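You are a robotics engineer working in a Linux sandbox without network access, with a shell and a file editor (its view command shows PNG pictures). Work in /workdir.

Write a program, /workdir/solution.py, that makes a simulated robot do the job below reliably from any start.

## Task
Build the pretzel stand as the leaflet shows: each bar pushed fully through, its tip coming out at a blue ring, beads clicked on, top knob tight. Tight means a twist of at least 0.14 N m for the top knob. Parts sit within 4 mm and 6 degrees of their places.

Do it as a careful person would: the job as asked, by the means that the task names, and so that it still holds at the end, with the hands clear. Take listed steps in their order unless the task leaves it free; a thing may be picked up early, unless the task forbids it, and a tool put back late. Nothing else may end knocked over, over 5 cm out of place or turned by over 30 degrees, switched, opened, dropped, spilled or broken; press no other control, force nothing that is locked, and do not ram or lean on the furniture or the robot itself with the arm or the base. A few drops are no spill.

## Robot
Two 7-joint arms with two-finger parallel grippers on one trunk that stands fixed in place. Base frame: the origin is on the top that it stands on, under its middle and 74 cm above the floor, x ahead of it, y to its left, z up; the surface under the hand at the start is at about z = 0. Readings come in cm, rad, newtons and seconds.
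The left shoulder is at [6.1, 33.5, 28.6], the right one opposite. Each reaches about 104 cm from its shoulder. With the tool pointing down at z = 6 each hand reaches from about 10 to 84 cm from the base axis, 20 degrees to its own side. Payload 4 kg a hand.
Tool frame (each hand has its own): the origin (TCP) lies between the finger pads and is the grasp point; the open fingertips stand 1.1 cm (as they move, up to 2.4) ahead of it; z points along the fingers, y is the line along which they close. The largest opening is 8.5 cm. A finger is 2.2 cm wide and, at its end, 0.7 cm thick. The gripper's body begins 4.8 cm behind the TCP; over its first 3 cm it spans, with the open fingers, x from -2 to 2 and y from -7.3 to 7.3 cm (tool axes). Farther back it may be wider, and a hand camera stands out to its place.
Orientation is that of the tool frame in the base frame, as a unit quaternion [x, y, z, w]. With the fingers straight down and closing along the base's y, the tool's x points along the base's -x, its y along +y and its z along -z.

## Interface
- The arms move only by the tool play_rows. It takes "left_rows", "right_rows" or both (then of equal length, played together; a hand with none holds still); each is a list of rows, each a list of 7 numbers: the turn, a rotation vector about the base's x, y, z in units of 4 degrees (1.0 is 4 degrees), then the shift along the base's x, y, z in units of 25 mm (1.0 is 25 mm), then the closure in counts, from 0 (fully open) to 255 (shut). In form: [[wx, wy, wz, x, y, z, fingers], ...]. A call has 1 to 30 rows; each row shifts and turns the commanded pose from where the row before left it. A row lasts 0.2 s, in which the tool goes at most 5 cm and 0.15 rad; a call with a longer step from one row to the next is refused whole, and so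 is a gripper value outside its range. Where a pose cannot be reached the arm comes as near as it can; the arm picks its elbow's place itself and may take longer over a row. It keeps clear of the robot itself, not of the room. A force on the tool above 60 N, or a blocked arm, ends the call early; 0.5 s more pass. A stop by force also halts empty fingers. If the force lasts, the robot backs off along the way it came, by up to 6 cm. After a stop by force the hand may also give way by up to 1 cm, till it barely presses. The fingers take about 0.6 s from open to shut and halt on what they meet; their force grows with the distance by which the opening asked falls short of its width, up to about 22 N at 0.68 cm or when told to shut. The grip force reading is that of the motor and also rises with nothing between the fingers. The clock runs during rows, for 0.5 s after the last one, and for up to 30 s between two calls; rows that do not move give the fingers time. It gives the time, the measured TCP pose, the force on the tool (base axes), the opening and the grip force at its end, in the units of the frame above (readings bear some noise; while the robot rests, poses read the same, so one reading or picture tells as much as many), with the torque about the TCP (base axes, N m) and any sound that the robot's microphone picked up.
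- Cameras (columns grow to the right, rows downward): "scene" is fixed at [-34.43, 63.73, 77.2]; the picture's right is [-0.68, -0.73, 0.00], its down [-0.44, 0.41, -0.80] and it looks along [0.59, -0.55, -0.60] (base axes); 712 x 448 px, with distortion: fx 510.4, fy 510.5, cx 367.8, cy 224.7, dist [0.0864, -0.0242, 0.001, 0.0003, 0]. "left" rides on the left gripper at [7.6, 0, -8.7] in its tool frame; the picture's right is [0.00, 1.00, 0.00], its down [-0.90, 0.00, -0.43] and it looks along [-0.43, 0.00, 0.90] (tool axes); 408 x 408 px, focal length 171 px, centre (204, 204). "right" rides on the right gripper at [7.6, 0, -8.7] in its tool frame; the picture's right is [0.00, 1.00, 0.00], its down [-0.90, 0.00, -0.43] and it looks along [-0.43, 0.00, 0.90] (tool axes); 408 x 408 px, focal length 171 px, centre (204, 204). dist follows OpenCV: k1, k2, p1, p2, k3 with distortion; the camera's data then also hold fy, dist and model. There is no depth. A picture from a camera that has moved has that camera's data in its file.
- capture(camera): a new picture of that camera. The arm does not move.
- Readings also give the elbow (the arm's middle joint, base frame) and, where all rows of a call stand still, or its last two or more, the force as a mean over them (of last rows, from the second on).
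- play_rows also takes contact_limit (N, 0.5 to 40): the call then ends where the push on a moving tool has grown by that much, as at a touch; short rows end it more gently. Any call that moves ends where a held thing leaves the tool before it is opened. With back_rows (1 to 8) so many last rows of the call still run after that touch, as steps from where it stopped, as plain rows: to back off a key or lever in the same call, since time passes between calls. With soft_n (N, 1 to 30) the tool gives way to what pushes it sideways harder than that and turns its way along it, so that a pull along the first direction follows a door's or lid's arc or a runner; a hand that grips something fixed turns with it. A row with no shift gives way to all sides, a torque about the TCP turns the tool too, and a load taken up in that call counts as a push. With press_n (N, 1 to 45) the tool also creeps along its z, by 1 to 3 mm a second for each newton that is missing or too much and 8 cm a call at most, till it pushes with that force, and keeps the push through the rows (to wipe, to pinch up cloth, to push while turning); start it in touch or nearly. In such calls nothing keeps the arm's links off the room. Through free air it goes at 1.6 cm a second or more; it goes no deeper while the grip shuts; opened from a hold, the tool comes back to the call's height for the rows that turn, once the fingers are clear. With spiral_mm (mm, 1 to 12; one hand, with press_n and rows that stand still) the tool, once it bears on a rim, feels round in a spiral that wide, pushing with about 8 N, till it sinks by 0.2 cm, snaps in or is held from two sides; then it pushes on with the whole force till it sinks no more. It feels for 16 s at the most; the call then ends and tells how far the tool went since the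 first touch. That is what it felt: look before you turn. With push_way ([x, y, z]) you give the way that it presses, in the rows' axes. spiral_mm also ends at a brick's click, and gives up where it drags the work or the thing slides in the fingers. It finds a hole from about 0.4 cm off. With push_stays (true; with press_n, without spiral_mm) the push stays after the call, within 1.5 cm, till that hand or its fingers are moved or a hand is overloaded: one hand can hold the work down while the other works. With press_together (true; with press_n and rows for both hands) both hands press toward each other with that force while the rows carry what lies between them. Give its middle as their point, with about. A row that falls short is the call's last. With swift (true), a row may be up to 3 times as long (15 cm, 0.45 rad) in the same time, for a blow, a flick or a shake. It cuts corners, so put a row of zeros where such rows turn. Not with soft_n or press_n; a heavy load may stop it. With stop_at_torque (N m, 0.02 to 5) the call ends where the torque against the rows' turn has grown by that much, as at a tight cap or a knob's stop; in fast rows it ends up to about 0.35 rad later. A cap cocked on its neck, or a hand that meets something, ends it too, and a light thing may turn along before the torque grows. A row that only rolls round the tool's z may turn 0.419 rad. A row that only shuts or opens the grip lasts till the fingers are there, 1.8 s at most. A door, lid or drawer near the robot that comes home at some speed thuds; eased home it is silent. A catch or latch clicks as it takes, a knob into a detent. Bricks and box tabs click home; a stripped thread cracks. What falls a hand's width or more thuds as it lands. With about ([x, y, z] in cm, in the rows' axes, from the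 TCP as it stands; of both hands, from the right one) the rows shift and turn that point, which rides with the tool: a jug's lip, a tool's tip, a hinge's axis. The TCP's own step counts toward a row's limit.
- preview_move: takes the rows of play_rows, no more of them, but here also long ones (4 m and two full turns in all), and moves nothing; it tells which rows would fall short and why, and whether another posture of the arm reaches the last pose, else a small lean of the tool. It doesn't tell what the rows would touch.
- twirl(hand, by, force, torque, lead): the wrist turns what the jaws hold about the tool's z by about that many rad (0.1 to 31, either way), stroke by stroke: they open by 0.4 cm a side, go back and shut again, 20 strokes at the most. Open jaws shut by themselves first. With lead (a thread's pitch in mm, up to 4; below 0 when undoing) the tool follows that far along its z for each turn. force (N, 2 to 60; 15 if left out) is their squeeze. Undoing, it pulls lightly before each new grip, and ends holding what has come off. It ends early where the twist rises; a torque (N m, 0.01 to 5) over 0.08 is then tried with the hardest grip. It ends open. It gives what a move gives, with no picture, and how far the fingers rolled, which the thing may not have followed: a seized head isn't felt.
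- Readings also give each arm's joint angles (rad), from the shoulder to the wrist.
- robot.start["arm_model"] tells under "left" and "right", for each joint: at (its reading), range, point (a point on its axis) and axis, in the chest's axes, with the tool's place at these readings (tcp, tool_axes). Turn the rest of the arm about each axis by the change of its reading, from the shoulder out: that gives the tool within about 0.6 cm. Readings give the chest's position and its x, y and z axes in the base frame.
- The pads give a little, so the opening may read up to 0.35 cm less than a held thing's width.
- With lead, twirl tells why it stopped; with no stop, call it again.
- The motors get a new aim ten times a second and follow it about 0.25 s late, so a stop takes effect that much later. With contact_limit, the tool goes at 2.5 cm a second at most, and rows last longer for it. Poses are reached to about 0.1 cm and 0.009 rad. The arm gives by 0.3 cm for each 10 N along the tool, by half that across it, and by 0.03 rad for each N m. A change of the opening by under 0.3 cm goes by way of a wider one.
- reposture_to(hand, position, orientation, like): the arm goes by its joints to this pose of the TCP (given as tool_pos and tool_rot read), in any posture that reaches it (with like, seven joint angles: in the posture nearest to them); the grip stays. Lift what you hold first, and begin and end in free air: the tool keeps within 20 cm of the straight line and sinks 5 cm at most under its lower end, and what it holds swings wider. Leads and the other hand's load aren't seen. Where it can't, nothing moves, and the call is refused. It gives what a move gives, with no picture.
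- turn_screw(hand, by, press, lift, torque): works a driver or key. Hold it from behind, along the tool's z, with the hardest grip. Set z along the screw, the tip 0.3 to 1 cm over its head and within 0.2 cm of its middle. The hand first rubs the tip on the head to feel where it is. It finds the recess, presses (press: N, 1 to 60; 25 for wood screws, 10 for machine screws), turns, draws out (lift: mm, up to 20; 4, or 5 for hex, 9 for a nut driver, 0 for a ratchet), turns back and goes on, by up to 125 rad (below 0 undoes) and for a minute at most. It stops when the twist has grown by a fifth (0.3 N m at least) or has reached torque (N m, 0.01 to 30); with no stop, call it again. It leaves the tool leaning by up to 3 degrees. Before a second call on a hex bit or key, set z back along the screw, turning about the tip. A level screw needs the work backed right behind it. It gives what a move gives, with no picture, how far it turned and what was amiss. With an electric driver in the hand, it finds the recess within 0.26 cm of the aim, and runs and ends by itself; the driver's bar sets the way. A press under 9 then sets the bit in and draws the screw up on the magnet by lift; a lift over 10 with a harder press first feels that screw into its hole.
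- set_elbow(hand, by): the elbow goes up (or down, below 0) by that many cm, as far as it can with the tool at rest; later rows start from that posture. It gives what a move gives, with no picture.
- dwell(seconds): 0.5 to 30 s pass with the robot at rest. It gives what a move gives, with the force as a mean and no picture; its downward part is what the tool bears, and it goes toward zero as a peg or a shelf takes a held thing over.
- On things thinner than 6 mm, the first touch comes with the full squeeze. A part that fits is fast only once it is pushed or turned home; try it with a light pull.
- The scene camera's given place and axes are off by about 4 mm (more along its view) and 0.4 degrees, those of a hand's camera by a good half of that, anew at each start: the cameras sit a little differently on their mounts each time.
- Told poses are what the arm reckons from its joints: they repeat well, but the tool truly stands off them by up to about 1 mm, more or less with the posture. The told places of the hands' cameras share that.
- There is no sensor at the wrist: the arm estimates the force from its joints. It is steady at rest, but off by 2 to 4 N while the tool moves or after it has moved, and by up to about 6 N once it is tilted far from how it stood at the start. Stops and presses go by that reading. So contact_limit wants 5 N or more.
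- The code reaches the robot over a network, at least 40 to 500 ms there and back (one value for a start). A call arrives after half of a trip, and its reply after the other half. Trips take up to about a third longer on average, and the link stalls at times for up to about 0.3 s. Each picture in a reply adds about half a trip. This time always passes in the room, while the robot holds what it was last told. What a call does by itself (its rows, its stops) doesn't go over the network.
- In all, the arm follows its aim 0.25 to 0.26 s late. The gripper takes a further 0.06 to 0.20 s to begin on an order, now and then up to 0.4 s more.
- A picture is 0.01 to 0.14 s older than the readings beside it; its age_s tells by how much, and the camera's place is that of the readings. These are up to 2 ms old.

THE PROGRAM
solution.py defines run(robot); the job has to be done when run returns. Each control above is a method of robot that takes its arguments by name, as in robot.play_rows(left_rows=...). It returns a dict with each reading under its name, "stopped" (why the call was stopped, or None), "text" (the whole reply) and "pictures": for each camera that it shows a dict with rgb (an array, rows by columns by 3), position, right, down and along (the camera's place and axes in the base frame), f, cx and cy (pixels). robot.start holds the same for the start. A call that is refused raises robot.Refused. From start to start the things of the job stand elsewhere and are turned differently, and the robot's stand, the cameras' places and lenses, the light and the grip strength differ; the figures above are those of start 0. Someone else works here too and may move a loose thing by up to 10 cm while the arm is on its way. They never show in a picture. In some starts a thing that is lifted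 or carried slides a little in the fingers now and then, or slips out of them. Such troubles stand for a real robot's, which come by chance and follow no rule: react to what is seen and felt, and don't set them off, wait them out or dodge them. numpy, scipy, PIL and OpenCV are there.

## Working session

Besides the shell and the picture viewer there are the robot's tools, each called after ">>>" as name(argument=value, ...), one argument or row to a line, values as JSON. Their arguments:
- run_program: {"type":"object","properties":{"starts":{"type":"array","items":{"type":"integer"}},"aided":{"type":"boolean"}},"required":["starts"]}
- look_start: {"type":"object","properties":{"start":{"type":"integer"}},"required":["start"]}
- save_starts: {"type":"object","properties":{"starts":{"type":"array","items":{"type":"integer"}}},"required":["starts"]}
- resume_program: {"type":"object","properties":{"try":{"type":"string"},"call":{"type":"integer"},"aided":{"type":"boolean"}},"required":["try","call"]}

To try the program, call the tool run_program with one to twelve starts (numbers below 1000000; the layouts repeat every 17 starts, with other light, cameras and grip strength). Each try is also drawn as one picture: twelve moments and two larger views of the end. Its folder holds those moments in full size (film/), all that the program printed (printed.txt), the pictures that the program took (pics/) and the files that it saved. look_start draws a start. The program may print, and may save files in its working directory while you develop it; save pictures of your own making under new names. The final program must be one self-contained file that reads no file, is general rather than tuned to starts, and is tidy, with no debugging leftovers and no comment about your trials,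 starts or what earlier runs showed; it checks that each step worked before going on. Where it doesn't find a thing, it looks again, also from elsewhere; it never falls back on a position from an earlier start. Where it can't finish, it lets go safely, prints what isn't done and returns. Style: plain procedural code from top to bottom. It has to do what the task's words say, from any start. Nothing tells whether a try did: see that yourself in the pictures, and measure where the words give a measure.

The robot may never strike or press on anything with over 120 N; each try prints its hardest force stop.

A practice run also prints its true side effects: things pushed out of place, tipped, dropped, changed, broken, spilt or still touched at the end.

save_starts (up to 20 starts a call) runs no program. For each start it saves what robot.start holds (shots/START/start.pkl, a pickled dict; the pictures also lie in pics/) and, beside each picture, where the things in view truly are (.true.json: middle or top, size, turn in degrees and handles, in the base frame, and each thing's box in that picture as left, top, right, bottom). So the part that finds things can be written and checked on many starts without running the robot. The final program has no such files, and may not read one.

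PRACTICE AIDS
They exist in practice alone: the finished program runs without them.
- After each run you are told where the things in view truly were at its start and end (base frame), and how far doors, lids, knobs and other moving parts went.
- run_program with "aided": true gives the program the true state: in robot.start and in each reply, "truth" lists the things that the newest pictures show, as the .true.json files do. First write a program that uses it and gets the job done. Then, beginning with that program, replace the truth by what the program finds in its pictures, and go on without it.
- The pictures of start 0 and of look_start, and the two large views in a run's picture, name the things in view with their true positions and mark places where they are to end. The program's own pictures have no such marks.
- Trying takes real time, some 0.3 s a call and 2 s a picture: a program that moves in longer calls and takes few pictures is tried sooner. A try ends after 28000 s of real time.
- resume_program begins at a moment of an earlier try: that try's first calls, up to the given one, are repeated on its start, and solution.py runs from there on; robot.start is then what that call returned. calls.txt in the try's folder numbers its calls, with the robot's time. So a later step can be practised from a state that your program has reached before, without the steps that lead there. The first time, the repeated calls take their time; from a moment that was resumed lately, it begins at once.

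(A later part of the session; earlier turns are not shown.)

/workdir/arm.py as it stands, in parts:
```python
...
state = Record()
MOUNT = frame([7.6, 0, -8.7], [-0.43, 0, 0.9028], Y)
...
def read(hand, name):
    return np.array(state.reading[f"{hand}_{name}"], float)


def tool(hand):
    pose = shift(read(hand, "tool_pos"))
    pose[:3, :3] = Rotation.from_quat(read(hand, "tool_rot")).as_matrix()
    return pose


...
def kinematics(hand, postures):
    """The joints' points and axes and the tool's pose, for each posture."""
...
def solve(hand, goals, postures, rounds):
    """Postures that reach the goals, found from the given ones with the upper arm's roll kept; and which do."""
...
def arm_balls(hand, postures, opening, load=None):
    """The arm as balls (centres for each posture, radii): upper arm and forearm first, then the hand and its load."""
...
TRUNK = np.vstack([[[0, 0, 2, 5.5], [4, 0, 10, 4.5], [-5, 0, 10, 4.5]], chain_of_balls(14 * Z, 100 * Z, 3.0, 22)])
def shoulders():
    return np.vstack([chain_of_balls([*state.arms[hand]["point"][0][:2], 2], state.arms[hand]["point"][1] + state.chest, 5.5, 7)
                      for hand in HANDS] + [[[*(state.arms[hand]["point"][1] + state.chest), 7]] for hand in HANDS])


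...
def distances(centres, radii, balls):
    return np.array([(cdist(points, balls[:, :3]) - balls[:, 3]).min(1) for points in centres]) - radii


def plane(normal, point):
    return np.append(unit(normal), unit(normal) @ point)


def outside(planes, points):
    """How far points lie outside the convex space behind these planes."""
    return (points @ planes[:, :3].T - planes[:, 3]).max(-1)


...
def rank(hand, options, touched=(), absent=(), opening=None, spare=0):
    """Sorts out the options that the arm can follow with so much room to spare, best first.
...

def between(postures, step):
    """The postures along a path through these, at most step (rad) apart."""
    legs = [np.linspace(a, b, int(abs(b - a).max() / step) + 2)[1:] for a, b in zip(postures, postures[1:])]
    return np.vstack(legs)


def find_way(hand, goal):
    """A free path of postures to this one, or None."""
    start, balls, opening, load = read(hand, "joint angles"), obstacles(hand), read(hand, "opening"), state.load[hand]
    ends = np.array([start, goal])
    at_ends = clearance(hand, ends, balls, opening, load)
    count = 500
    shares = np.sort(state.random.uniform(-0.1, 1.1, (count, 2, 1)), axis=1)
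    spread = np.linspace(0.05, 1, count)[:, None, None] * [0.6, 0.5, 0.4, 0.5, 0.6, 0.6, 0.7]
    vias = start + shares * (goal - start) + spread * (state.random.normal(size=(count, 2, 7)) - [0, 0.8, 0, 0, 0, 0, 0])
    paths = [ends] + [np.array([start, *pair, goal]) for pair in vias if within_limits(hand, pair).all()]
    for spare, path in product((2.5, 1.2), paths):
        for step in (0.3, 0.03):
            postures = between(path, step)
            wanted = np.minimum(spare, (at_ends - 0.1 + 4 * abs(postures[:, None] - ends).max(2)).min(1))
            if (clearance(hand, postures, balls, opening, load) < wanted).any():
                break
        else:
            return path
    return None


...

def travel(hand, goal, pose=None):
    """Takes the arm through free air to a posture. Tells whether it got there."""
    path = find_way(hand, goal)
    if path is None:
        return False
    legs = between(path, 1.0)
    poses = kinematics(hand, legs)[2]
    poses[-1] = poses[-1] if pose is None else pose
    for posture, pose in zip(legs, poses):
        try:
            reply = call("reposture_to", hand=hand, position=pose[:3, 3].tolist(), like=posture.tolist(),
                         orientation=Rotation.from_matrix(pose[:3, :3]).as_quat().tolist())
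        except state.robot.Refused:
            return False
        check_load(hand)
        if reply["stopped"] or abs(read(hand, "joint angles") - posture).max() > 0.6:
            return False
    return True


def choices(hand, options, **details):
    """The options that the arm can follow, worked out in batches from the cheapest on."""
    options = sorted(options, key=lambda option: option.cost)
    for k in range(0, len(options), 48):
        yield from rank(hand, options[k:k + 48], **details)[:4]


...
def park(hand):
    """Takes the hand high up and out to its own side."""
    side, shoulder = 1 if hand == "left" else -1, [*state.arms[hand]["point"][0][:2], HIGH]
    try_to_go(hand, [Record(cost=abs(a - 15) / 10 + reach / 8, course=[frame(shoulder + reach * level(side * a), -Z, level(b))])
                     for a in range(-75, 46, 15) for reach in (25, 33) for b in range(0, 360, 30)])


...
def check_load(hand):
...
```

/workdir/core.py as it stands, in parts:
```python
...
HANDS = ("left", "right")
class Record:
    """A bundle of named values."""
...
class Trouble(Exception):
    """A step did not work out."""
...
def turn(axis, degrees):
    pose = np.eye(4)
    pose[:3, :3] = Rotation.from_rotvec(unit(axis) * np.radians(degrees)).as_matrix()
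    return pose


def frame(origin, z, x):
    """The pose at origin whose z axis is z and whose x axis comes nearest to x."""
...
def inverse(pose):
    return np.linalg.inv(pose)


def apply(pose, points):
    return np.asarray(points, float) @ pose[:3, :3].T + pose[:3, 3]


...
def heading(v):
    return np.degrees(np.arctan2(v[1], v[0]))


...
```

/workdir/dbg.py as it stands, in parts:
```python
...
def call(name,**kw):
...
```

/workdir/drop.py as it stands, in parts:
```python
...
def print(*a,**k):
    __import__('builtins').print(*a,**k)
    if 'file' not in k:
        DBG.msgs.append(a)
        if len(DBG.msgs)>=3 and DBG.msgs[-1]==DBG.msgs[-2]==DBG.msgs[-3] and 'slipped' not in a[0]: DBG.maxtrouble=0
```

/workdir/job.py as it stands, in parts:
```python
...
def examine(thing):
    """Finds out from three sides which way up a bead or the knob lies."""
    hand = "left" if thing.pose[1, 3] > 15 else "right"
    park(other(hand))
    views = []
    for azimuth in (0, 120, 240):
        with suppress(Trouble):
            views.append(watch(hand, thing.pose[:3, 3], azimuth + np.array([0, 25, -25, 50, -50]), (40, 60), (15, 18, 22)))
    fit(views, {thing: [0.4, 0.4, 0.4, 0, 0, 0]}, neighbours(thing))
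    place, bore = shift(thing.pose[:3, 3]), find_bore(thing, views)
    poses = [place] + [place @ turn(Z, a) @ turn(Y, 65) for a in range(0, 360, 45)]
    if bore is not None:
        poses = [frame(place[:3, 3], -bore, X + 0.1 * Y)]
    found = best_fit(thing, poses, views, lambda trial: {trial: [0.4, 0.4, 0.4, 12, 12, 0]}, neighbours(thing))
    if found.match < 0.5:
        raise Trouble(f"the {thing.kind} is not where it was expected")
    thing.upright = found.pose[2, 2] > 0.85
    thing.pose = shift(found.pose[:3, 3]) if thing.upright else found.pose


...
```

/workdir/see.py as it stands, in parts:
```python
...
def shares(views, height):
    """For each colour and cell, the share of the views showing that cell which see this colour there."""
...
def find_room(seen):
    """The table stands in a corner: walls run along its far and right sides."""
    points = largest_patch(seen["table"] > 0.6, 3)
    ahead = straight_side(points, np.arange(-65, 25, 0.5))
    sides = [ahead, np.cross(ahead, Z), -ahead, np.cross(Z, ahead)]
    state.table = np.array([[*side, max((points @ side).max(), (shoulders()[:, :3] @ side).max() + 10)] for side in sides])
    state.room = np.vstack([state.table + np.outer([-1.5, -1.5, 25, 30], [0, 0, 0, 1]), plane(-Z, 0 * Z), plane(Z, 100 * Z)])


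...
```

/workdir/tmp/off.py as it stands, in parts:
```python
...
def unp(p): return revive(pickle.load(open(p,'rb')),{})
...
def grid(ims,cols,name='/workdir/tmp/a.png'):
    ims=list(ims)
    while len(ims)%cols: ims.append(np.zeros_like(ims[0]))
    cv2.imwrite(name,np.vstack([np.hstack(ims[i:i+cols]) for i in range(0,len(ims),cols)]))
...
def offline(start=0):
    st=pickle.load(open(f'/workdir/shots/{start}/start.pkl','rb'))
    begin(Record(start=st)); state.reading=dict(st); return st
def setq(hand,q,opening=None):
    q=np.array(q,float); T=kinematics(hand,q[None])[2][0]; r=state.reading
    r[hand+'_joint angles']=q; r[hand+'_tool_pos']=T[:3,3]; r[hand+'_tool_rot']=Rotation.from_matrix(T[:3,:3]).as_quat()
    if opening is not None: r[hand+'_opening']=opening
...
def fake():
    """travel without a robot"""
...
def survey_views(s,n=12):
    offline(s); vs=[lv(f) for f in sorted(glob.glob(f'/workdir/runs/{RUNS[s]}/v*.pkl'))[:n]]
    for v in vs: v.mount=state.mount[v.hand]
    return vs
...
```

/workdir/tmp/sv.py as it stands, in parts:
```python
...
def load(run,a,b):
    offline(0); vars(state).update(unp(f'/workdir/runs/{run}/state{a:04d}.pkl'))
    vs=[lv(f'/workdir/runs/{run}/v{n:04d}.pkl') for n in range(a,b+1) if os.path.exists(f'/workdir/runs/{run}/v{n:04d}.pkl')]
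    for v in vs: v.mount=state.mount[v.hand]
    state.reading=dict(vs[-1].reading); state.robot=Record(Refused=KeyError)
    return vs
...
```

View /workdir/runs/035_start2/film.png

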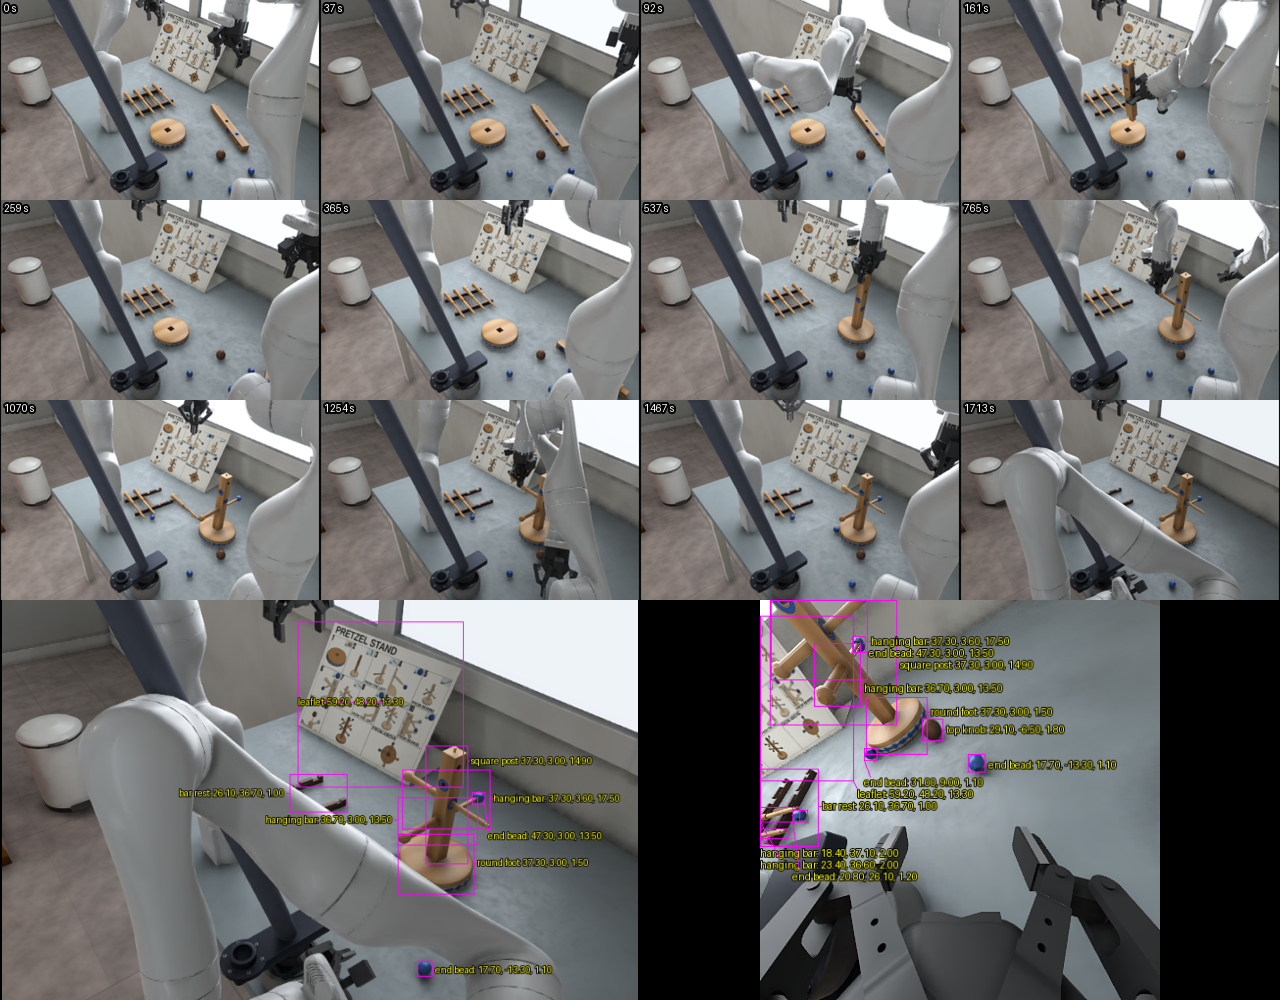

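```bash
cd /workdir && export OMP_NUM_THREADS=1 OPENBLAS_NUM_THREADS=1; cat tmp/off.py; cat > tmp/blk.py <<'E'
exec(open('/workdir/tmp/off.py').read())
np.set_printoptions(precision=1,suppress=True,linewidth=200)
for run,n,q in (('035_start2',695,[2.29, 0.94, -0.41, 2.26, 0.84, 1.24, 2.33]),('035_start15',744,[2.47, 1.11, -0.49, 2.29, 0.8, 1.2, 2.55]),('035_start15',744,[2.22, 1.33, -0.84, 2.26, 0.9, 1.48, 2.32])):
    offline(int(run.split('start')[1])%17); vars(state).update(unp(f'/workdir/runs/{run}/state{n:04d}.pkl'))
    c,r=arm_balls('right',np.array([q]),8.5)
    print(run,'table',np.round(state.table,2).tolist())
    print(np.column_stack([c[0],r,-outside(state.table,c[0]),distances(c,r,TRUNK)[0],distances(c,r,shoulders())[0]]))
E
python3 tmp/blk.py; python3 - <<'E'
import json,glob
for s in (2,15):
    for f in glob.glob(f'/workdir/shots/{s}/pics/*scene*.true.json'):
        for x in json.load(open(f)) if isinstance(json.load(open(f)),list) else json.load(open(f)).get('things',[]): print(s,x.get('name'),x.get('centre'),x.get('size'))
E
```

```text
import pickle,glob,sys,json
exec(open('/workdir/core.py').read()); exec(open('/workdir/arm.py').read()); exec(open('/workdir/see.py').read()); exec(open('/workdir/job.py').read())
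np.set_printoptions(precision=2,suppress=True,linewidth=200)
M0={'left':nudge(np.r_[-0.082,-0.161,0.15,np.radians([0.205,0.143,0.103])]),'right':nudge(np.r_[-0.052,0.164,0.298,np.radians([0.182,-0.121,-0.047])])}
import argparse,types
def revive(o,memo):
    if id(o) in memo: return memo[id(o)]
    if isinstance(o,(argparse.Namespace,types.SimpleNamespace)):
        r=memo[id(o)]=Record(); vars(r).update({k:revive(v,memo) for k,v in vars(o).items()}); return r
    if isinstance(o,(list,tuple)): return type(o)(revive(x,memo) for x in o)
    if isinstance(o,dict): return {k:revive(v,memo) for k,v in o.items()}
    return o
def unp(p): return revive(pickle.load(open(p,'rb')),{})
def lv(p):
    v=Record(**unp(p))
    if isinstance(v.mount,dict): v.mount=Record(**v.mount); v.cover=cv2.imdecode(v.cover,-1).astype(np.float32)/50
    v.rgb=v.rgb.astype(np.float32); v.cover=v.cover.astype(np.float32); v.pose=v.base@v.mount.pose; return v
def zoom(v,centre,half,size=700,lines=(),things=(),others=()):
    p,d=project(v,[centre]); r=half*v.focal/d[0]; s=size/(2*r); o=p[0]-r
    A=np.array([[s,0,-s*o[0]],[0,s,-s*o[1]]]); im=cv2.warpAffine(np.clip(v.rgb[...,::-1],0,255).astype(np.uint8),A,(size,size),flags=cv2.INTER_CUBIC)
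    for L in lines:
        for q in (project(v,L)[0]-o)*s: cv2.circle(im,tuple(np.round(q).astype(int)),1,(0,255,0),-1)
    if things:
      for e in measure(v,things,[o for o in others if o not in things],1.5,defaultdict(float)):
        for q,of,st in zip((e.pixels-o)*s,e.offset,e.strength): cv2.circle(im,tuple(np.round(q).astype(int)),1,(0,255,0) if st>8 and abs(of)<1 else (0,0,255),-1)
    return im
def grid(ims,cols,name='/workdir/tmp/a.png'):
    ims=list(ims)
    while len(ims)%cols: ims.append(np.zeros_like(ims[0]))
    cv2.imwrite(name,np.vstack([np.hstack(ims[i:i+cols]) for i in range(0,len(ims),cols)]))
def old(p,hand=None):
    d=pickle.load(open(p,'rb'))
    return d
def shapefit(vs,make,p0,pose0,doubt,steps=None,others=()):
    from scipy.optimize import minimize
    def cost(p,ret=False):
        t=Record(shape=make(p),pose=pose0.copy(),doubt=doubt); fit(vs,[t,*others],reaches=(3,2,1.5))
        es=[e for v in vs for e in measure(v,[t,*others],2) if e.thing is t]; o=np.hstack([e.offset for e in es]); s=np.hstack([e.strength for e in es])
        c=np.mean(np.log(1+(o[s>10]/0.3)**2))
        return (t,c,np.median(abs(o[s>10]))) if ret else c
    r=minimize(cost,p0,method='Nelder-Mead',options=dict(maxfev=150,initial_simplex=np.vstack([p0,p0+0.1*np.eye(len(p0))])))
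    t,c,m=cost(r.x,True); print(np.round(r.x,3),'pose',t.pose[:3,3],round(heading(t.pose[:3,0]),2),'cost',round(c,3),'from',round(cost(p0),3),'med',round(m,2),'match',round(t.match,2)); return t
def lv4(name,hand):
    p,_=pickle.load(open(f'/workdir/runs/004_start0/{name}.pkl','rb'))
    T=frame(p['position'],p['along'],np.array(p['right'])); cov=np.zeros((408,408),np.float32); cov[228:]=1
    v=Record(rgb=p['rgb'].astype(np.float32),base=T,mount=Record(pose=M0[hand],doubt=[0]*6),centre=np.array([203.5,203.5]),focal=p['f'],covered=cov); v.pose=v.base@v.mount.pose; return v
def offline(start=0):
    st=pickle.load(open(f'/workdir/shots/{start}/start.pkl','rb'))
    begin(Record(start=st)); state.reading=dict(st); return st
def setq(hand,q,opening=None):
    q=np.array(q,float); T=kinematics(hand,q[None])[2][0]; r=state.reading
    r[hand+'_joint angles']=q; r[hand+'_tool_pos']=T[:3,3]; r[hand+'_tool_rot']=Rotation.from_matrix(T[:3,:3]).as_quat()
    if opening is not None: r[hand+'_opening']=opening
def full_stand(x,y,h,n=4):
    P=frame([x,y,3],Z,level(h)); th=[new_thing('foot',P),new_thing('post',P)]
    for k in range(n): th+=[new_thing('bar',P@entry(k)),new_thing('bead',P@entry(k)@shift(0,0,11.5))]
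    return th
def fake():
    """travel without a robot"""
    def call(name,**k):
        if name=='reposture_to': setq(k['hand'],k['like'])
        for hand,load in state.load.items():
            if load: load.pose=tool(hand)@load.in_hand
        return {**state.reading,'stopped':None}
    globals()['call']=call
    state.robot=Record(Refused=KeyError)
RUNS={0:'026_start0',1:'026_start18',2:'026_start19',3:'026_start3',4:'026_start21',5:'026_start22',6:'026_start23',7:'026_start24',8:'026_start25',9:'026_start9',10:'027_start27',11:'026_start28',12:'027_start29',13:'027_start30',14:'027_start31',15:'027_start32',16:'027_start33'}
def survey_views(s,n=12):
    offline(s); vs=[lv(f) for f in sorted(glob.glob(f'/workdir/runs/{RUNS[s]}/v*.pkl'))[:n]]
    for v in vs: v.mount=state.mount[v.hand]
    return vs
sys.path.insert(0,'/workdir/tmp'); from truth import truth
035_start2 table [[1.0, -0.01, 0.0, 72.95], [-0.01, -1.0, 0.0, 44.54], [-1.0, 0.01, -0.0, 7.08], [0.01, 1.0, -0.0, 74.91]]
[[  3.1 -28.8  32.3   5.8  10.4  20.3  -6. ]
 [ -0.7 -24.5  36.6   5.8   6.6  15.8   1.1]
 [ -4.5 -20.2  40.8   5.8   2.8  11.9   8.2]
 [ -8.3 -15.8  45.1   5.8  -1.1   9.2  15.4]
 [-12.1 -11.5  49.3   5.8  -4.9   7.9  22.6]
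 [-15.8  -7.2  53.6   5.8  -8.7   8.6  29.7]
 [-16.8  -8.7  48.6   5.2  -9.6  10.8  27.1]
 [-17.7 -10.3  43.7   5.2 -10.6  12.3  24.5]
 [-18.7 -11.8  38.8   5.2 -11.5  13.9  22.4]
 [-19.6 -13.3  33.9   5.2 -12.4  15.5  21.1]
 [-20.5 -14.8  29.    5.2 -13.3  17.2  20.5]
 [-21.5 -16.3  24.1   5.2 -14.2  17.4  20.8]
 [  4.  -17.1   5.8   1.   11.3  11.5   9.6]
 [  1.1 -18.4   7.    1.7   8.3  11.9   8.3]
 [ -1.3 -17.5   9.2   2.3   5.9  11.1   9.6]
 [ -6.  -19.5  18.8   2.4   1.2  14.5  10.6]
 [  5.5  -9.    9.8   1.   12.7   3.6  17.7]
 [  2.9  -8.4  12.    1.7  10.    2.5  17.8]
 [  0.1  -9.9  13.    2.3   7.2   4.3  16.3]
 [ -5.2 -14.9  21.1   2.4   2.   10.4  13.6]
 [ -1.2 -13.8  11.5   2.3   6.    7.6  12.9]
 [ -6.  -12.1   9.9   2.3   1.2   5.4  16.4]
 [  0.5 -17.8  19.    1.9   7.7  13.    9.1]
 [ -5.9 -14.4  14.4   4.2   1.3   6.3  12.7]
 [ -9.7 -14.8  16.7   4.3  -2.5   8.2  14.5]
 [-13.9 -15.4  19.4   4.3  -6.7  11.3  17.1]
 [-18.1 -15.9  22.    4.3 -10.9  15.1  19.5]]
035_start15 table [[1.0, 0.0, 0.0, 72.9], [0.0, -1.0, 0.0, 54.5], [-1.0, -0.0, -0.0, 6.6], [0.0, 1.0, 0.0, 64.6]]
[[  1.9 -29.1  31.4   5.8   8.5  20.3  -6.5]
 [ -3.1 -25.1  34.6   5.8   3.5  16.5   0.6]
 [ -8.1 -21.1  37.9   5.8  -1.5  13.8   7.7]
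 [-13.  -17.1  41.1   5.8  -6.4  12.8  14.9]
 [-18.  -13.1  44.3   5.8 -11.4  13.6  22. ]
 [-23.   -9.1  47.5   5.8 -16.4  16.   29.2]
 [-23.  -11.7  42.8   5.2 -16.4  17.6  26.4]
 [-23.  -14.2  38.3   5.2 -16.4  18.8  23.5]
 [-23.  -16.7  33.7   5.2 -16.4  20.2  21.2]
 [-23.  -19.2  29.1   5.2 -16.4  21.7  19.7]
 [-22.9 -21.7  24.5   5.2 -16.3  22.   18.9]
 [-22.9 -24.2  19.9   5.2 -16.3  22.   19. ]
 [  4.5 -23.7   4.6   1.   11.1  17.7   3.2]
 [  1.8 -25.2   6.1   1.7   8.4  18.4   1.7]
 [ -1.1 -24.4   7.7   2.3   5.5  17.3   3.4]
 [ -6.6 -24.2  17.1   2.4   0.   18.3   7.5]
 [  3.1 -14.6   5.3   1.    9.7   8.8  12.2]
 [  0.1 -14.1   6.9   1.7   6.7   7.7  12.6]
 [ -2.3 -15.9   8.3   2.3   4.3   9.4  11.3]
 [ -7.3 -19.1  17.5   2.4  -0.7  13.7  11.5]
 [ -2.3 -20.3   8.4   2.3   4.3  13.6   7.5]
 [ -7.  -20.8   6.1   2.3  -0.4  14.5  10. ]
 [ -0.8 -20.7  16.9   1.9   5.8  15.8   6.8]
 [ -7.  -21.2  11.    4.2  -0.4  12.6   7.9]
 [-10.9 -21.9  13.2   4.3  -4.3  14.1  10.5]
 [-15.2 -22.7  15.6   4.3  -8.6  16.7  13.7]
 [-19.5 -23.5  18.    4.3 -12.9  20.   17.3]]
035_start15 table [[1.0, 0.0, 0.0, 72.9], [0.0, -1.0, 0.0, 54.5], [-1.0, -0.0, -0.0, 6.6], [0.0, 1.0, 0.0, 64.6]]
[[  2.7 -27.8  30.1   5.8   9.3  19.1  -6.4]
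 [ -1.4 -22.2  31.9   5.8   5.2  13.5   0.7]
 [ -5.6 -16.7  33.7   5.8   1.    8.8   7.9]
 [ -9.7 -11.2  35.5   5.8  -3.1   6.   15. ]
 [-13.9  -5.6  37.3   5.8  -7.3   6.2  22.2]
 [-18.   -0.1  39.1   5.8 -11.4   9.3  29.3]
 [-18.9  -4.1  35.7   5.2 -12.3  11.2  26.6]
 [-19.8  -8.   32.3   5.2 -13.2  13.3  23.8]
 [-20.7 -12.   29.    5.2 -14.1  15.7  21.7]
 [-21.6 -15.9  25.7   5.2 -15.   18.1  20.2]
 [-22.4 -19.8  22.4   5.2 -15.8  19.4  19.5]
 [-23.3 -23.8  19.    5.2 -16.7  21.6  19.7]
 [  4.2 -24.7   4.    1.   10.8  18.7   2.2]
 [  1.5 -26.2   5.6   1.7   8.1  19.3   1. ]
 [ -1.4 -25.2   7.1   2.3   5.2  17.9   2.9]
 [ -6.9 -24.3  16.4   2.4  -0.3  18.3   7.6]
 [  3.1 -15.6   4.2   1.    9.7   9.6  11.3]
 [  0.1 -15.    5.8   1.7   6.7   8.2  11.8]
 [ -2.4 -16.7   7.2   2.3   4.2   9.8  10.6]
 [ -7.5 -19.2  16.5   2.4  -0.9  13.5  11.5]
 [ -2.5 -21.    7.5   2.3   4.1  14.1   6.9]
 [ -7.2 -21.5   5.2   2.3  -0.6  15.1   9.7]
 [ -1.1 -21.   16.1   1.9   5.5  15.8   6.6]
 [ -7.3 -21.6  10.2   4.2  -0.7  13.1   7.7]
 [-11.2 -22.2  12.3   4.3  -4.6  14.3  10.5]
 [-15.5 -22.7  14.7   4.3  -8.9  16.7  13.9]
 [-19.9 -23.3  17.1   4.3 -13.3  19.8  17.7]]
2 round foot [20.3, 14.4, 1.5] [15.0, 15.0, 3.0]
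2 square post [42.9, 2.6, 1.5] [3.0, 3.0, 28.1]
2 hanging bar [18.4, 37.1, 2.0] [2.3, 2.3, 21.1]
2 hanging bar [23.4, 36.6, 2.0] [2.3, 2.3, 21.1]
2 hanging bar [28.6, 36.0, 2.0] [2.3, 2.3, 21.1]
2 hanging bar [33.7, 35.4, 2.0] [2.3, 2.3, 21.1]
2 end bead [14.5, -5.7, 1.1] [2.3, 2.3, 2.1]
2 end bead [21.5, -18.4, 1.1] [2.3, 2.3, 2.1]
2 end bead [32.6, -17.5, 1.1] [2.3, 2.3, 2.1]
2 end bead [16.4, -22.2, 1.1] [2.3, 2.3, 2.1]
2 top knob [29.1, -6.5, 1.8] [3.5, 3.5, 3.6]
2 leaflet [59.2, 48.2, 13.3] [42.0, 19.3, 26.5]
2 bar rest [26.1, 36.7, 1.0] [12.0, 19.6, 2.0]
15 round foot [24.1, -7.0, 1.5] [15.0, 15.0, 3.0]
15 square post [42.0, -18.8, 1.5] [3.0, 3.0, 28.1]
15 hanging bar [16.6, 28.2, 2.0] [2.3, 2.3, 21.1]
15 hanging bar [21.4, 26.6, 2.0] [2.3, 2.3, 21.1]
15 hanging bar [26.4, 25.1, 2.0] [2.3, 2.3, 21.1]
15 hanging bar [31.3, 23.5, 2.0] [2.3, 2.3, 21.1]
15 end bead [23.5, -21.2, 1.1] [2.3, 2.3, 2.1]
15 end bead [15.9, -23.8, 1.1] [2.3, 2.3, 2.1]
15 end bead [16.7, -34.8, 1.1] [2.3, 2.3, 2.1]
15 end bead [26.0, -35.7, 1.1] [2.3, 2.3, 2.1]
15 top knob [35.4, -25.7, 1.8] [3.5, 3.5, 3.6]
15 leaflet [55.8, 40.9, 13.3] [42.0, 19.3, 26.5]
15 bar rest [24.1, 26.3, 1.0] [12.0, 19.6, 2.0]
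```

```bash
cd /workdir && python3 - <<'E'
import cv2,glob,numpy as np
ims=[]
for s in range(17):
    f=sorted(glob.glob(f'shots/{s}/pics/*scene*.png'))[0]; im=cv2.resize(cv2.imread(f),(400,252),interpolation=cv2.INTER_AREA); cv2.putText(im,str(s),(5,20),0,0.7,(0,0,255),2); ims.append(im)
ims+=[0*ims[0]]*3
cv2.imwrite('tmp/a.png',np.vstack([np.hstack(ims[i:i+4]) for i in range(0,20,4)]))
E
```

```text
(no output)
```

View /workdir/tmp/a.png

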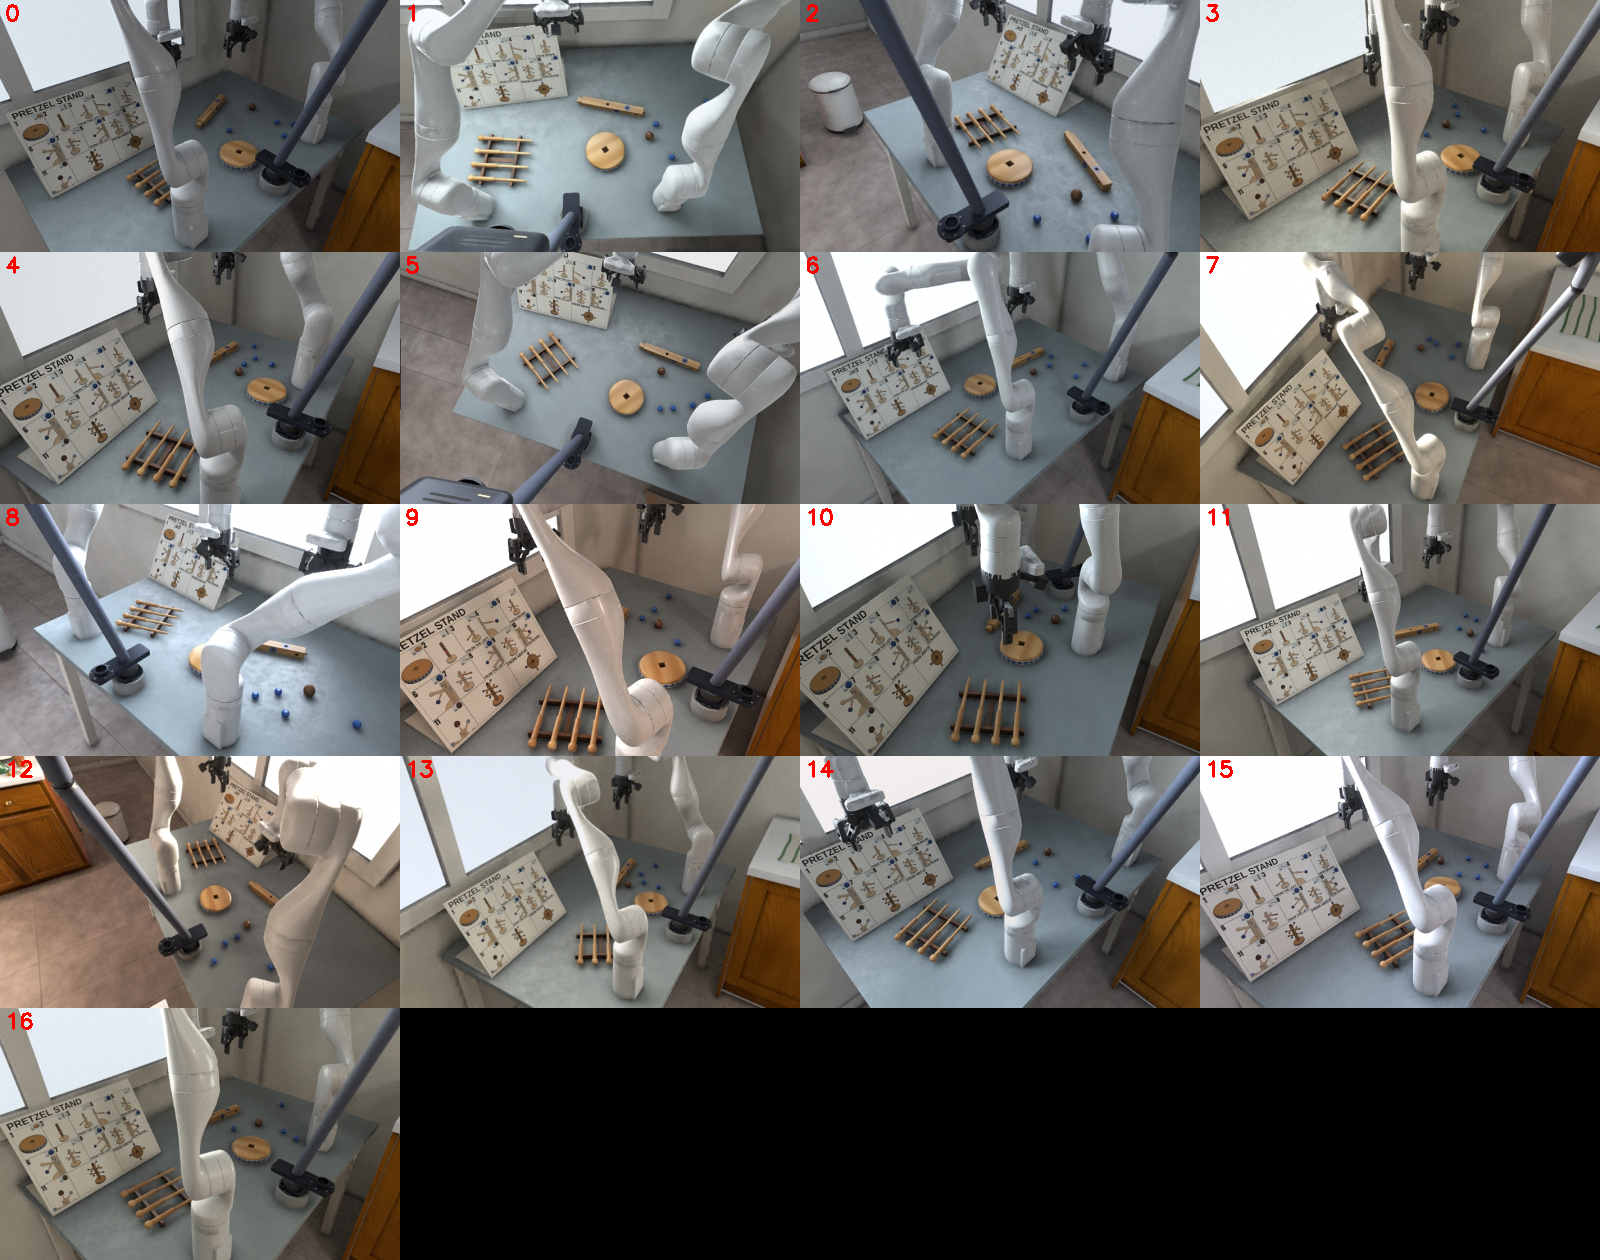

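```bash
cd /workdir && export OMP_NUM_THREADS=1 OPENBLAS_NUM_THREADS=1; cat > tmp/ctr.py <<'E'
exec(open('/workdir/tmp/off.py').read())
ims=[]
for s in (0,7,15,13):
    st=offline(s); p=st['pictures']['scene']
    vs=survey_views(s,10); find_room(shares(vs,0)); T=state.table
    pose=frame(p['position'],p['along'],np.array(p['right']))
    K=np.array([[p['f'],0,p['cx']],[0,p.get('fy',p['f']),p['cy']],[0,0,1]]); D=np.array(p.get('dist',[0]*5),float)
    im=cv2.resize(p['rgb'][...,::-1],None,fx=1.2,fy=1.2)
    def pr(P):
        L=apply(inverse(pose),P); return cv2.projectPoints(L,np.zeros(3),np.zeros(3),K,D)[0][:,0]*1.2
    corner=np.append(np.linalg.solve(T[[1,2],:2],T[[1,2],3]),0); back,left=T[2,:3],T[3,:3]
    print(s,'near right corner',corner,'back',back,'depth',T[0,3]+T[2,3],'width',T[1,3]+T[3,3])
    for d,c in ((0,(0,255,0)),(10,(0,255,255)),(15,(0,0,255)),(20,(255,0,255))):
        for z in ((0,) if d==0 else (16,)):
            P=[corner+back*d+left*t+z*Z for t in range(0,80,10)]
            for q in pr(P): cv2.circle(im,tuple(np.round(q).astype(int)),2,c,-1)
    ims.append(cv2.resize(im,(854,538)))
grid(ims,2)
E
python3 tmp/ctr.py
```

```text
0 near right corner [ -6.07 -55.09   0.  ] back [-1.   -0.01 -0.  ] depth 79.38701853632229 width 119.87192245207211
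7 near right corner [ -6.3 -64.7   0. ] back [-1. -0. -0.] depth 79.50000000000018 width 119.09999999999887
15 near right corner [ -5.77 -54.47   0.  ] back [-1.   -0.01 -0.  ] depth 78.88128796586624 width 118.81749704299315
13 near right corner [ -5.99 -64.67   0.  ] back [-1.   -0.01 -0.  ] depth 79.16033285758938 width 119.37820478708898
```

View /workdir/tmp/a.png

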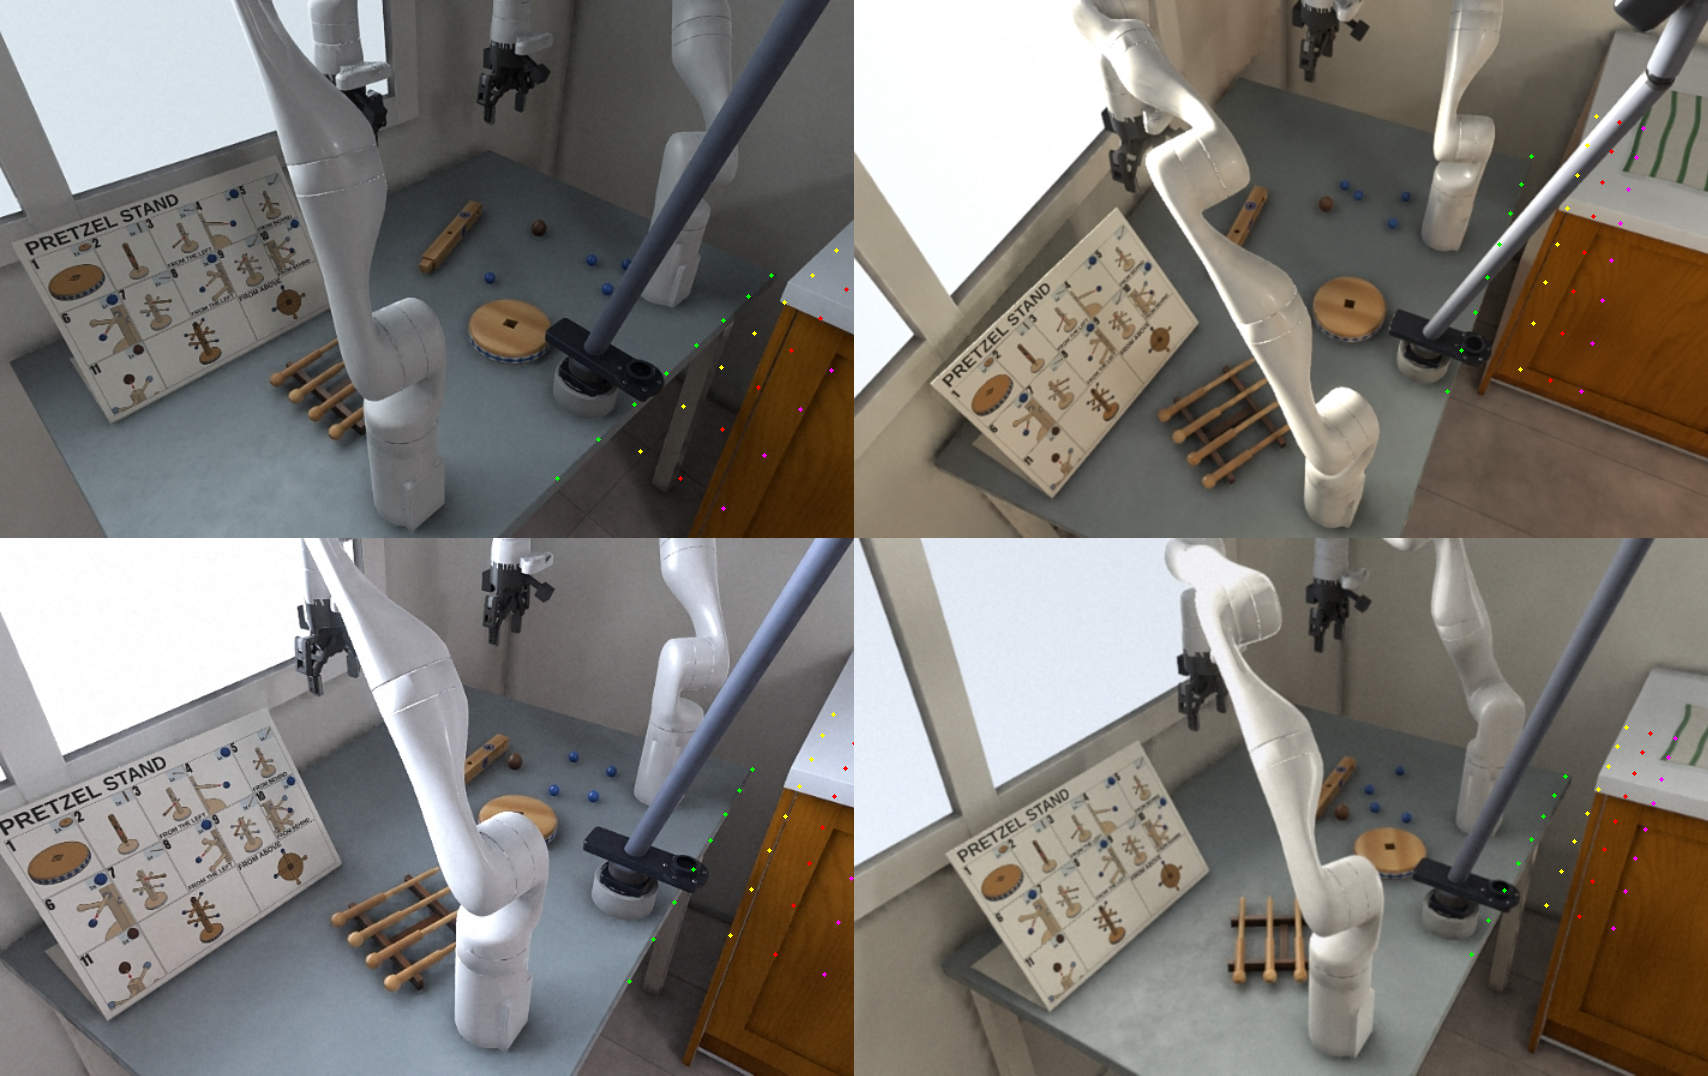

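```bash
cd /workdir && export OMP_NUM_THREADS=1 OPENBLAS_NUM_THREADS=1; cat > tmp/back.py <<'E'
exec(open('/workdir/tmp/off.py').read())
import re,os
for run in sorted(glob.glob('/workdir/runs/03[0-3]_start*')):
    s=int(run.split('start')[1])%17
    sts=sorted(glob.glob(run+'/state*.pkl'))
    if len(sts)<3 or not os.path.exists(run+'/calls.log'): continue
    offline(s); vars(state).update(unp(sts[2])); T=state.table
    o=''
    for h in HANDS:
        L=[l for l in open(run+'/calls.log') if l.split()[2]==h[0]]
        Q=np.array([eval(re.search(r' q (\[[^\]]*\])',l)[1]) for l in L])
        c,r=arm_balls(h,Q,8.5)
        for side,name in ((2,'back'),(3,'left')):
            d=c@T[side,:3]-T[side,3]+r
            i,j=np.unravel_index(d.argmax(),d.shape)
            if d.max()>0: o+=f" | {h[0]} {name} {d.max():.0f} z{c[i,j,2]:.0f} {L[i].split()[1].split('<')[-1]}"
    print(os.path.basename(run),s,round(heading(T[0,:3])),o)
E
python3 tmp/back.py
```

```text
030_start1 1 -1 
030_start10 10 -45  | l left 8 z29 pick
030_start11 11 0  | l left 1 z53 settle
030_start3 3 0 
030_start8 8 0  | l back 14 z61 _run_code | l left 21 z56 _run_code | r back 9 z65 look_round
031_start1 1 0  | l left 16 z54 settle | r back 4 z69 look_round
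031_start10 10 -45  | l left 3 z29 pick
031_start11 11 0  | l left 4 z57 look_round
031_start3 3 0  | l left 9 z35 look_round | r back 0 z70 look_round
031_start8 8 0  | l back 4 z69 pick | l left 23 z49 settle | r back 6 z68 look_round
032_start1 1 0  | l left 17 z53 settle | r back 2 z69 watch
032_start10 10 -45  | l back 2 z58 screw_on_knob | l left 7 z29 pick
032_start11 11 0  | l left 12 z54 settle
032_start13 13 0  | l back 13 z65 pick | l left 17 z33 pick | r back 19 z58 watch
032_start3 3 0  | l back 2 z69 put_down | l left 19 z61 look_round | r back 0 z70 look_round
032_start6 6 0  | l back 14 z61 _run_code | l left 4 z29 pick | r back 6 z68 look_round
033_start16 16 0  | l back 0 z70 build_level | l left 20 z38 screw_on_knob | r back 1 z70 set_bead
033_start21 4 0  | l left 20 z33 pick | r back 2 z70 set_bead
033_start26 9 0  | l left 16 z47 settle | r back 15 z59 watch
033_start31 14 0  | l left 8 z29 pick | r back 0 z70 look_round
033_start41 7 0  | l left 25 z39 watch | r back 1 z70 set_bead
033_start46 12 0  | l left 8 z29 pick | r back 3 z70 pick
```

```bash
cd /workdir && grep -n "REFUSED" runs/035_start2/log.txt | cut -c1-330 | head -8; grep -n "REFUSED" runs/035_start15/log.txt | cut -c1-330 | head -8; echo; grep -h "REFUSED" runs/03[0-5]*/log.txt | sed 's/^[0-9]* //' | sed 's/{.*//' | cut -c1-200 | sort | uniq -c | sort -rn | head; grep -c "blocked" runs/0[23]*/log.txt | grep -v ":0"
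```

```text
152:690 REFUSED reposture_to it found no way there; nothing moved {'hand': 'right', 'position': [5.05, -15.47, 4.36], 'like': [2.06, 1.37, -0.9, 2.26, 1.01, 1.65, 2.37], 'orientation': [0.86, 0.07, 0.51, -0.04]}
155:693 REFUSED reposture_to it found no way there; nothing moved {'hand': 'right', 'position': [5.05, -15.47, 4.36], 'like': [2.06, 1.37, -0.9, 2.26, 1.01, 1.65, 2.37], 'orientation': [0.86, 0.07, 0.51, -0.04]}
166:739 REFUSED reposture_to it found no way there; nothing moved {'hand': 'right', 'position': [4.84, -18.75, 3.86], 'like': [2.12, 1.39, -0.94, 2.32, 0.99, 1.57, 2.29], 'orientation': [0.87, 0.09, 0.49, -0.04]}

     15 REFUSED reposture_to it found no way there; nothing moved 
runs/035_start15/log.txt:3
runs/035_start2/log.txt:4
```

```bash
cd /workdir && export OMP_NUM_THREADS=1 OPENBLAS_NUM_THREADS=1; mkdir -p old/c8 && cp core.py arm.py see.py job.py dbg.py old/c8/ && python3 - <<'E'
import re
def sub(f,a,b):
    s=open(f).read(); assert s.count(a)==1,(f,a,s.count(a)); open(f,'w').write(s.replace(a,b))
sub('see.py','''    """The table stands in a corner: walls run along its far and right sides."""''','''    """The table stands in a corner: walls run along its far and right sides, and a counter stands close behind it."""''')
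sub('see.py','''    state.room = np.vstack([state.table + np.outer([-1.5, -1.5, 25, 30], [0, 0, 0, 1]), plane(-Z, 0 * Z), plane(Z, 100 * Z)])
''','''    far, right, near, left = state.table[:, 3]
    state.room = np.array([[*sides[0], far - 1.5], [*sides[1], right - 1.5], [*sides[3], left + 30],
                           plane(sides[2] - 0.2 * Z, (near + 2) * sides[2]), plane(-Z, 0 * Z), plane(Z, 100 * Z)])
''')
sub('arm.py','''    count = 500
    shares = np.sort(state.random.uniform(-0.1, 1.1, (count, 2, 1)), axis=1)
    spread = np.linspace(0.05, 1, count)[:, None, None] * [0.6, 0.5, 0.4, 0.5, 0.6, 0.6, 0.7]
    vias = start + shares * (goal - start) + spread * (state.random.normal(size=(count, 2, 7)) - [0, 0.8, 0, 0, 0, 0, 0])
''','''    count = 600
    shares = np.sort(state.random.uniform(-0.1, 1.1, (count, 2, 1)), axis=1)
    spread = np.linspace(0.05, 1, count)[:, None, None] * [0.6, 0.5, 0.4, 0.5, 0.6, 0.6, 0.7]
    detours = spread * (state.random.normal(size=(count, 2, 7)) - 0.8 * SHOULDER)
    shares[2::3] = [[0], [1]]
    detours[2::3] = 0.3 * detours[2::3] - spread[2::3] * state.random.uniform(0, 3, (count // 3, 2, 1)) * SHOULDER
    vias = start + shares * (goal - start) + detours
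''')
sub('arm.py','''    """A free path of postures to this one, or None."""''','''    """A free path of postures to this one, or None. Ever wider detours are tried; every third lifts the arm first."""''')
sub('arm.py','''def between(postures, step):''','''SHOULDER = np.eye(7)[1]


def between(postures, step):''')
s=open('arm.py').read()
a=s.index('def travel('); b=s.index('def choices(')
s=s[:a]+'''def reposture(hand, posture, pose):
    """The reply to a move by the joints, or None if it was refused."""
    try:
        reply = call("reposture_to", hand=hand, position=pose[:3, 3].tolist(), like=posture.tolist(),
                     orientation=Rotation.from_matrix(pose[:3, :3]).as_quat().tolist())
    except state.robot.Refused:
        return None
    check_load(hand)
    return reply


def travel(hand, goal, pose=None):
    """Takes the arm through free air to a posture and tells whether it got there. From a touch it backs away."""
    path = find_way(hand, goal)
    if path is None:
        return False
    legs = between(path, 1.0)
    poses = kinematics(hand, legs)[2]
    poses[-1] = poses[-1] if pose is None else pose
    for posture, pose in zip(legs, poses):
        before = read(hand, "joint angles"), tool(hand)
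        reply = reposture(hand, posture, pose)
        if reply and reply["stopped"]:
            reposture(hand, *before)
            raise Trouble(f"the {hand} arm met something on its way")
        if not reply or abs(read(hand, "joint angles") - posture).max() > 0.6:
            return False
    return True


'''+s[b:]
open('arm.py','w').write(s)
sub('job.py','''(40, 60), (15, 18, 22)))''','''(40, 60), (15, 18, 22), 1))''')
E
cat > tmp/way.py <<'E'
# can the arm get out of every place it can get into?
import sys
exec(open('/workdir/tmp/off.py').read())
if len(sys.argv)>1: exec(open('/workdir/old/c8/arm.py').read().split('def between')[1].join(['def between','']).split('# ------')[0])
import time
for run,n in (('035_start2',695),('035_start15',744)):
    offline(int(run.split('start')[1])%17); vars(state).update(unp(f'/workdir/runs/{run}/state{n:04d}.pkl')); fake()
    sides=state.table[:,:3]; far,right,near,left=state.table[:,3]
    state.room=np.array([[*sides[0], far - 1.5], [*sides[1], right - 1.5], [*sides[3], left + 30], plane(sides[2] - 0.2 * Z, (near + 2) * sides[2]), plane(-Z, 0 * Z), plane(Z, 100 * Z)])
    setq('left',[-0.26, -0.16, 0.0, 1.7, 0.0, 1.6, 0.26],8.5); home=[0.26,-0.16,0,1.7,0,1.6,0]
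    setq('right',[2.28, 0.96, -0.43, 2.26, 0.88, 1.26, 2.39],8.5); t0=time.process_time(); park('right'); print('from stuck',read('right','joint angles'),round(time.process_time()-t0,1))
    rng=np.random.default_rng(1); ok=fail=0; t0=time.process_time(); mins=[]
    for i in range(60):
        target=np.array([rng.uniform(8,60),rng.uniform(-45,15),1.1]); az=rng.uniform(0,360); el=rng.choice([40,60]); d=rng.choice([15,18,22]); up=Z*rng.choice([1,-1])
        out = (turn(Z, az) @ turn(Y, -el))[:3, 0]; cam = frame(target + d * out, -out, np.cross(up, out)) @ turn(X, -14)
        setq('right',home); R=rank('right',[Record(cost=0,course=[cam@inverse(MOUNT)])],spare=1)
        for o in R[:1]+R[-1:]:
            setq('right',o.posture); p=find_way('right',np.array(home)); ok+=p is not None; fail+=p is None
    print(run,'ok',ok,'fail',fail,'cpu',round(time.process_time()-t0,1))
E
(python3 tmp/way.py > tmp/w1.txt 2>&1 & python3 tmp/way.py old > tmp/w0.txt 2>&1; wait); cat tmp/w0.txt tmp/w1.txt; nproc
```

```text
from stuck [-0.   -0.15  0.    1.7  -0.    1.6   2.1 ] 0.2
035_start2 ok 23 fail 1 cpu 11.4
from stuck [-0.27 -0.15  0.    1.7   0.    1.6   1.31] 0.1
035_start15 ok 29 fail 1 cpu 10.8
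from stuck [-0.   -0.15  0.    1.7  -0.    1.6   2.1 ] 0.1
035_start2 ok 22 fail 2 cpu 15.0
from stuck [-0.27 -0.15  0.    1.7   0.    1.6   1.31] 0.1
035_start15 ok 29 fail 1 cpu 11.8
1
```

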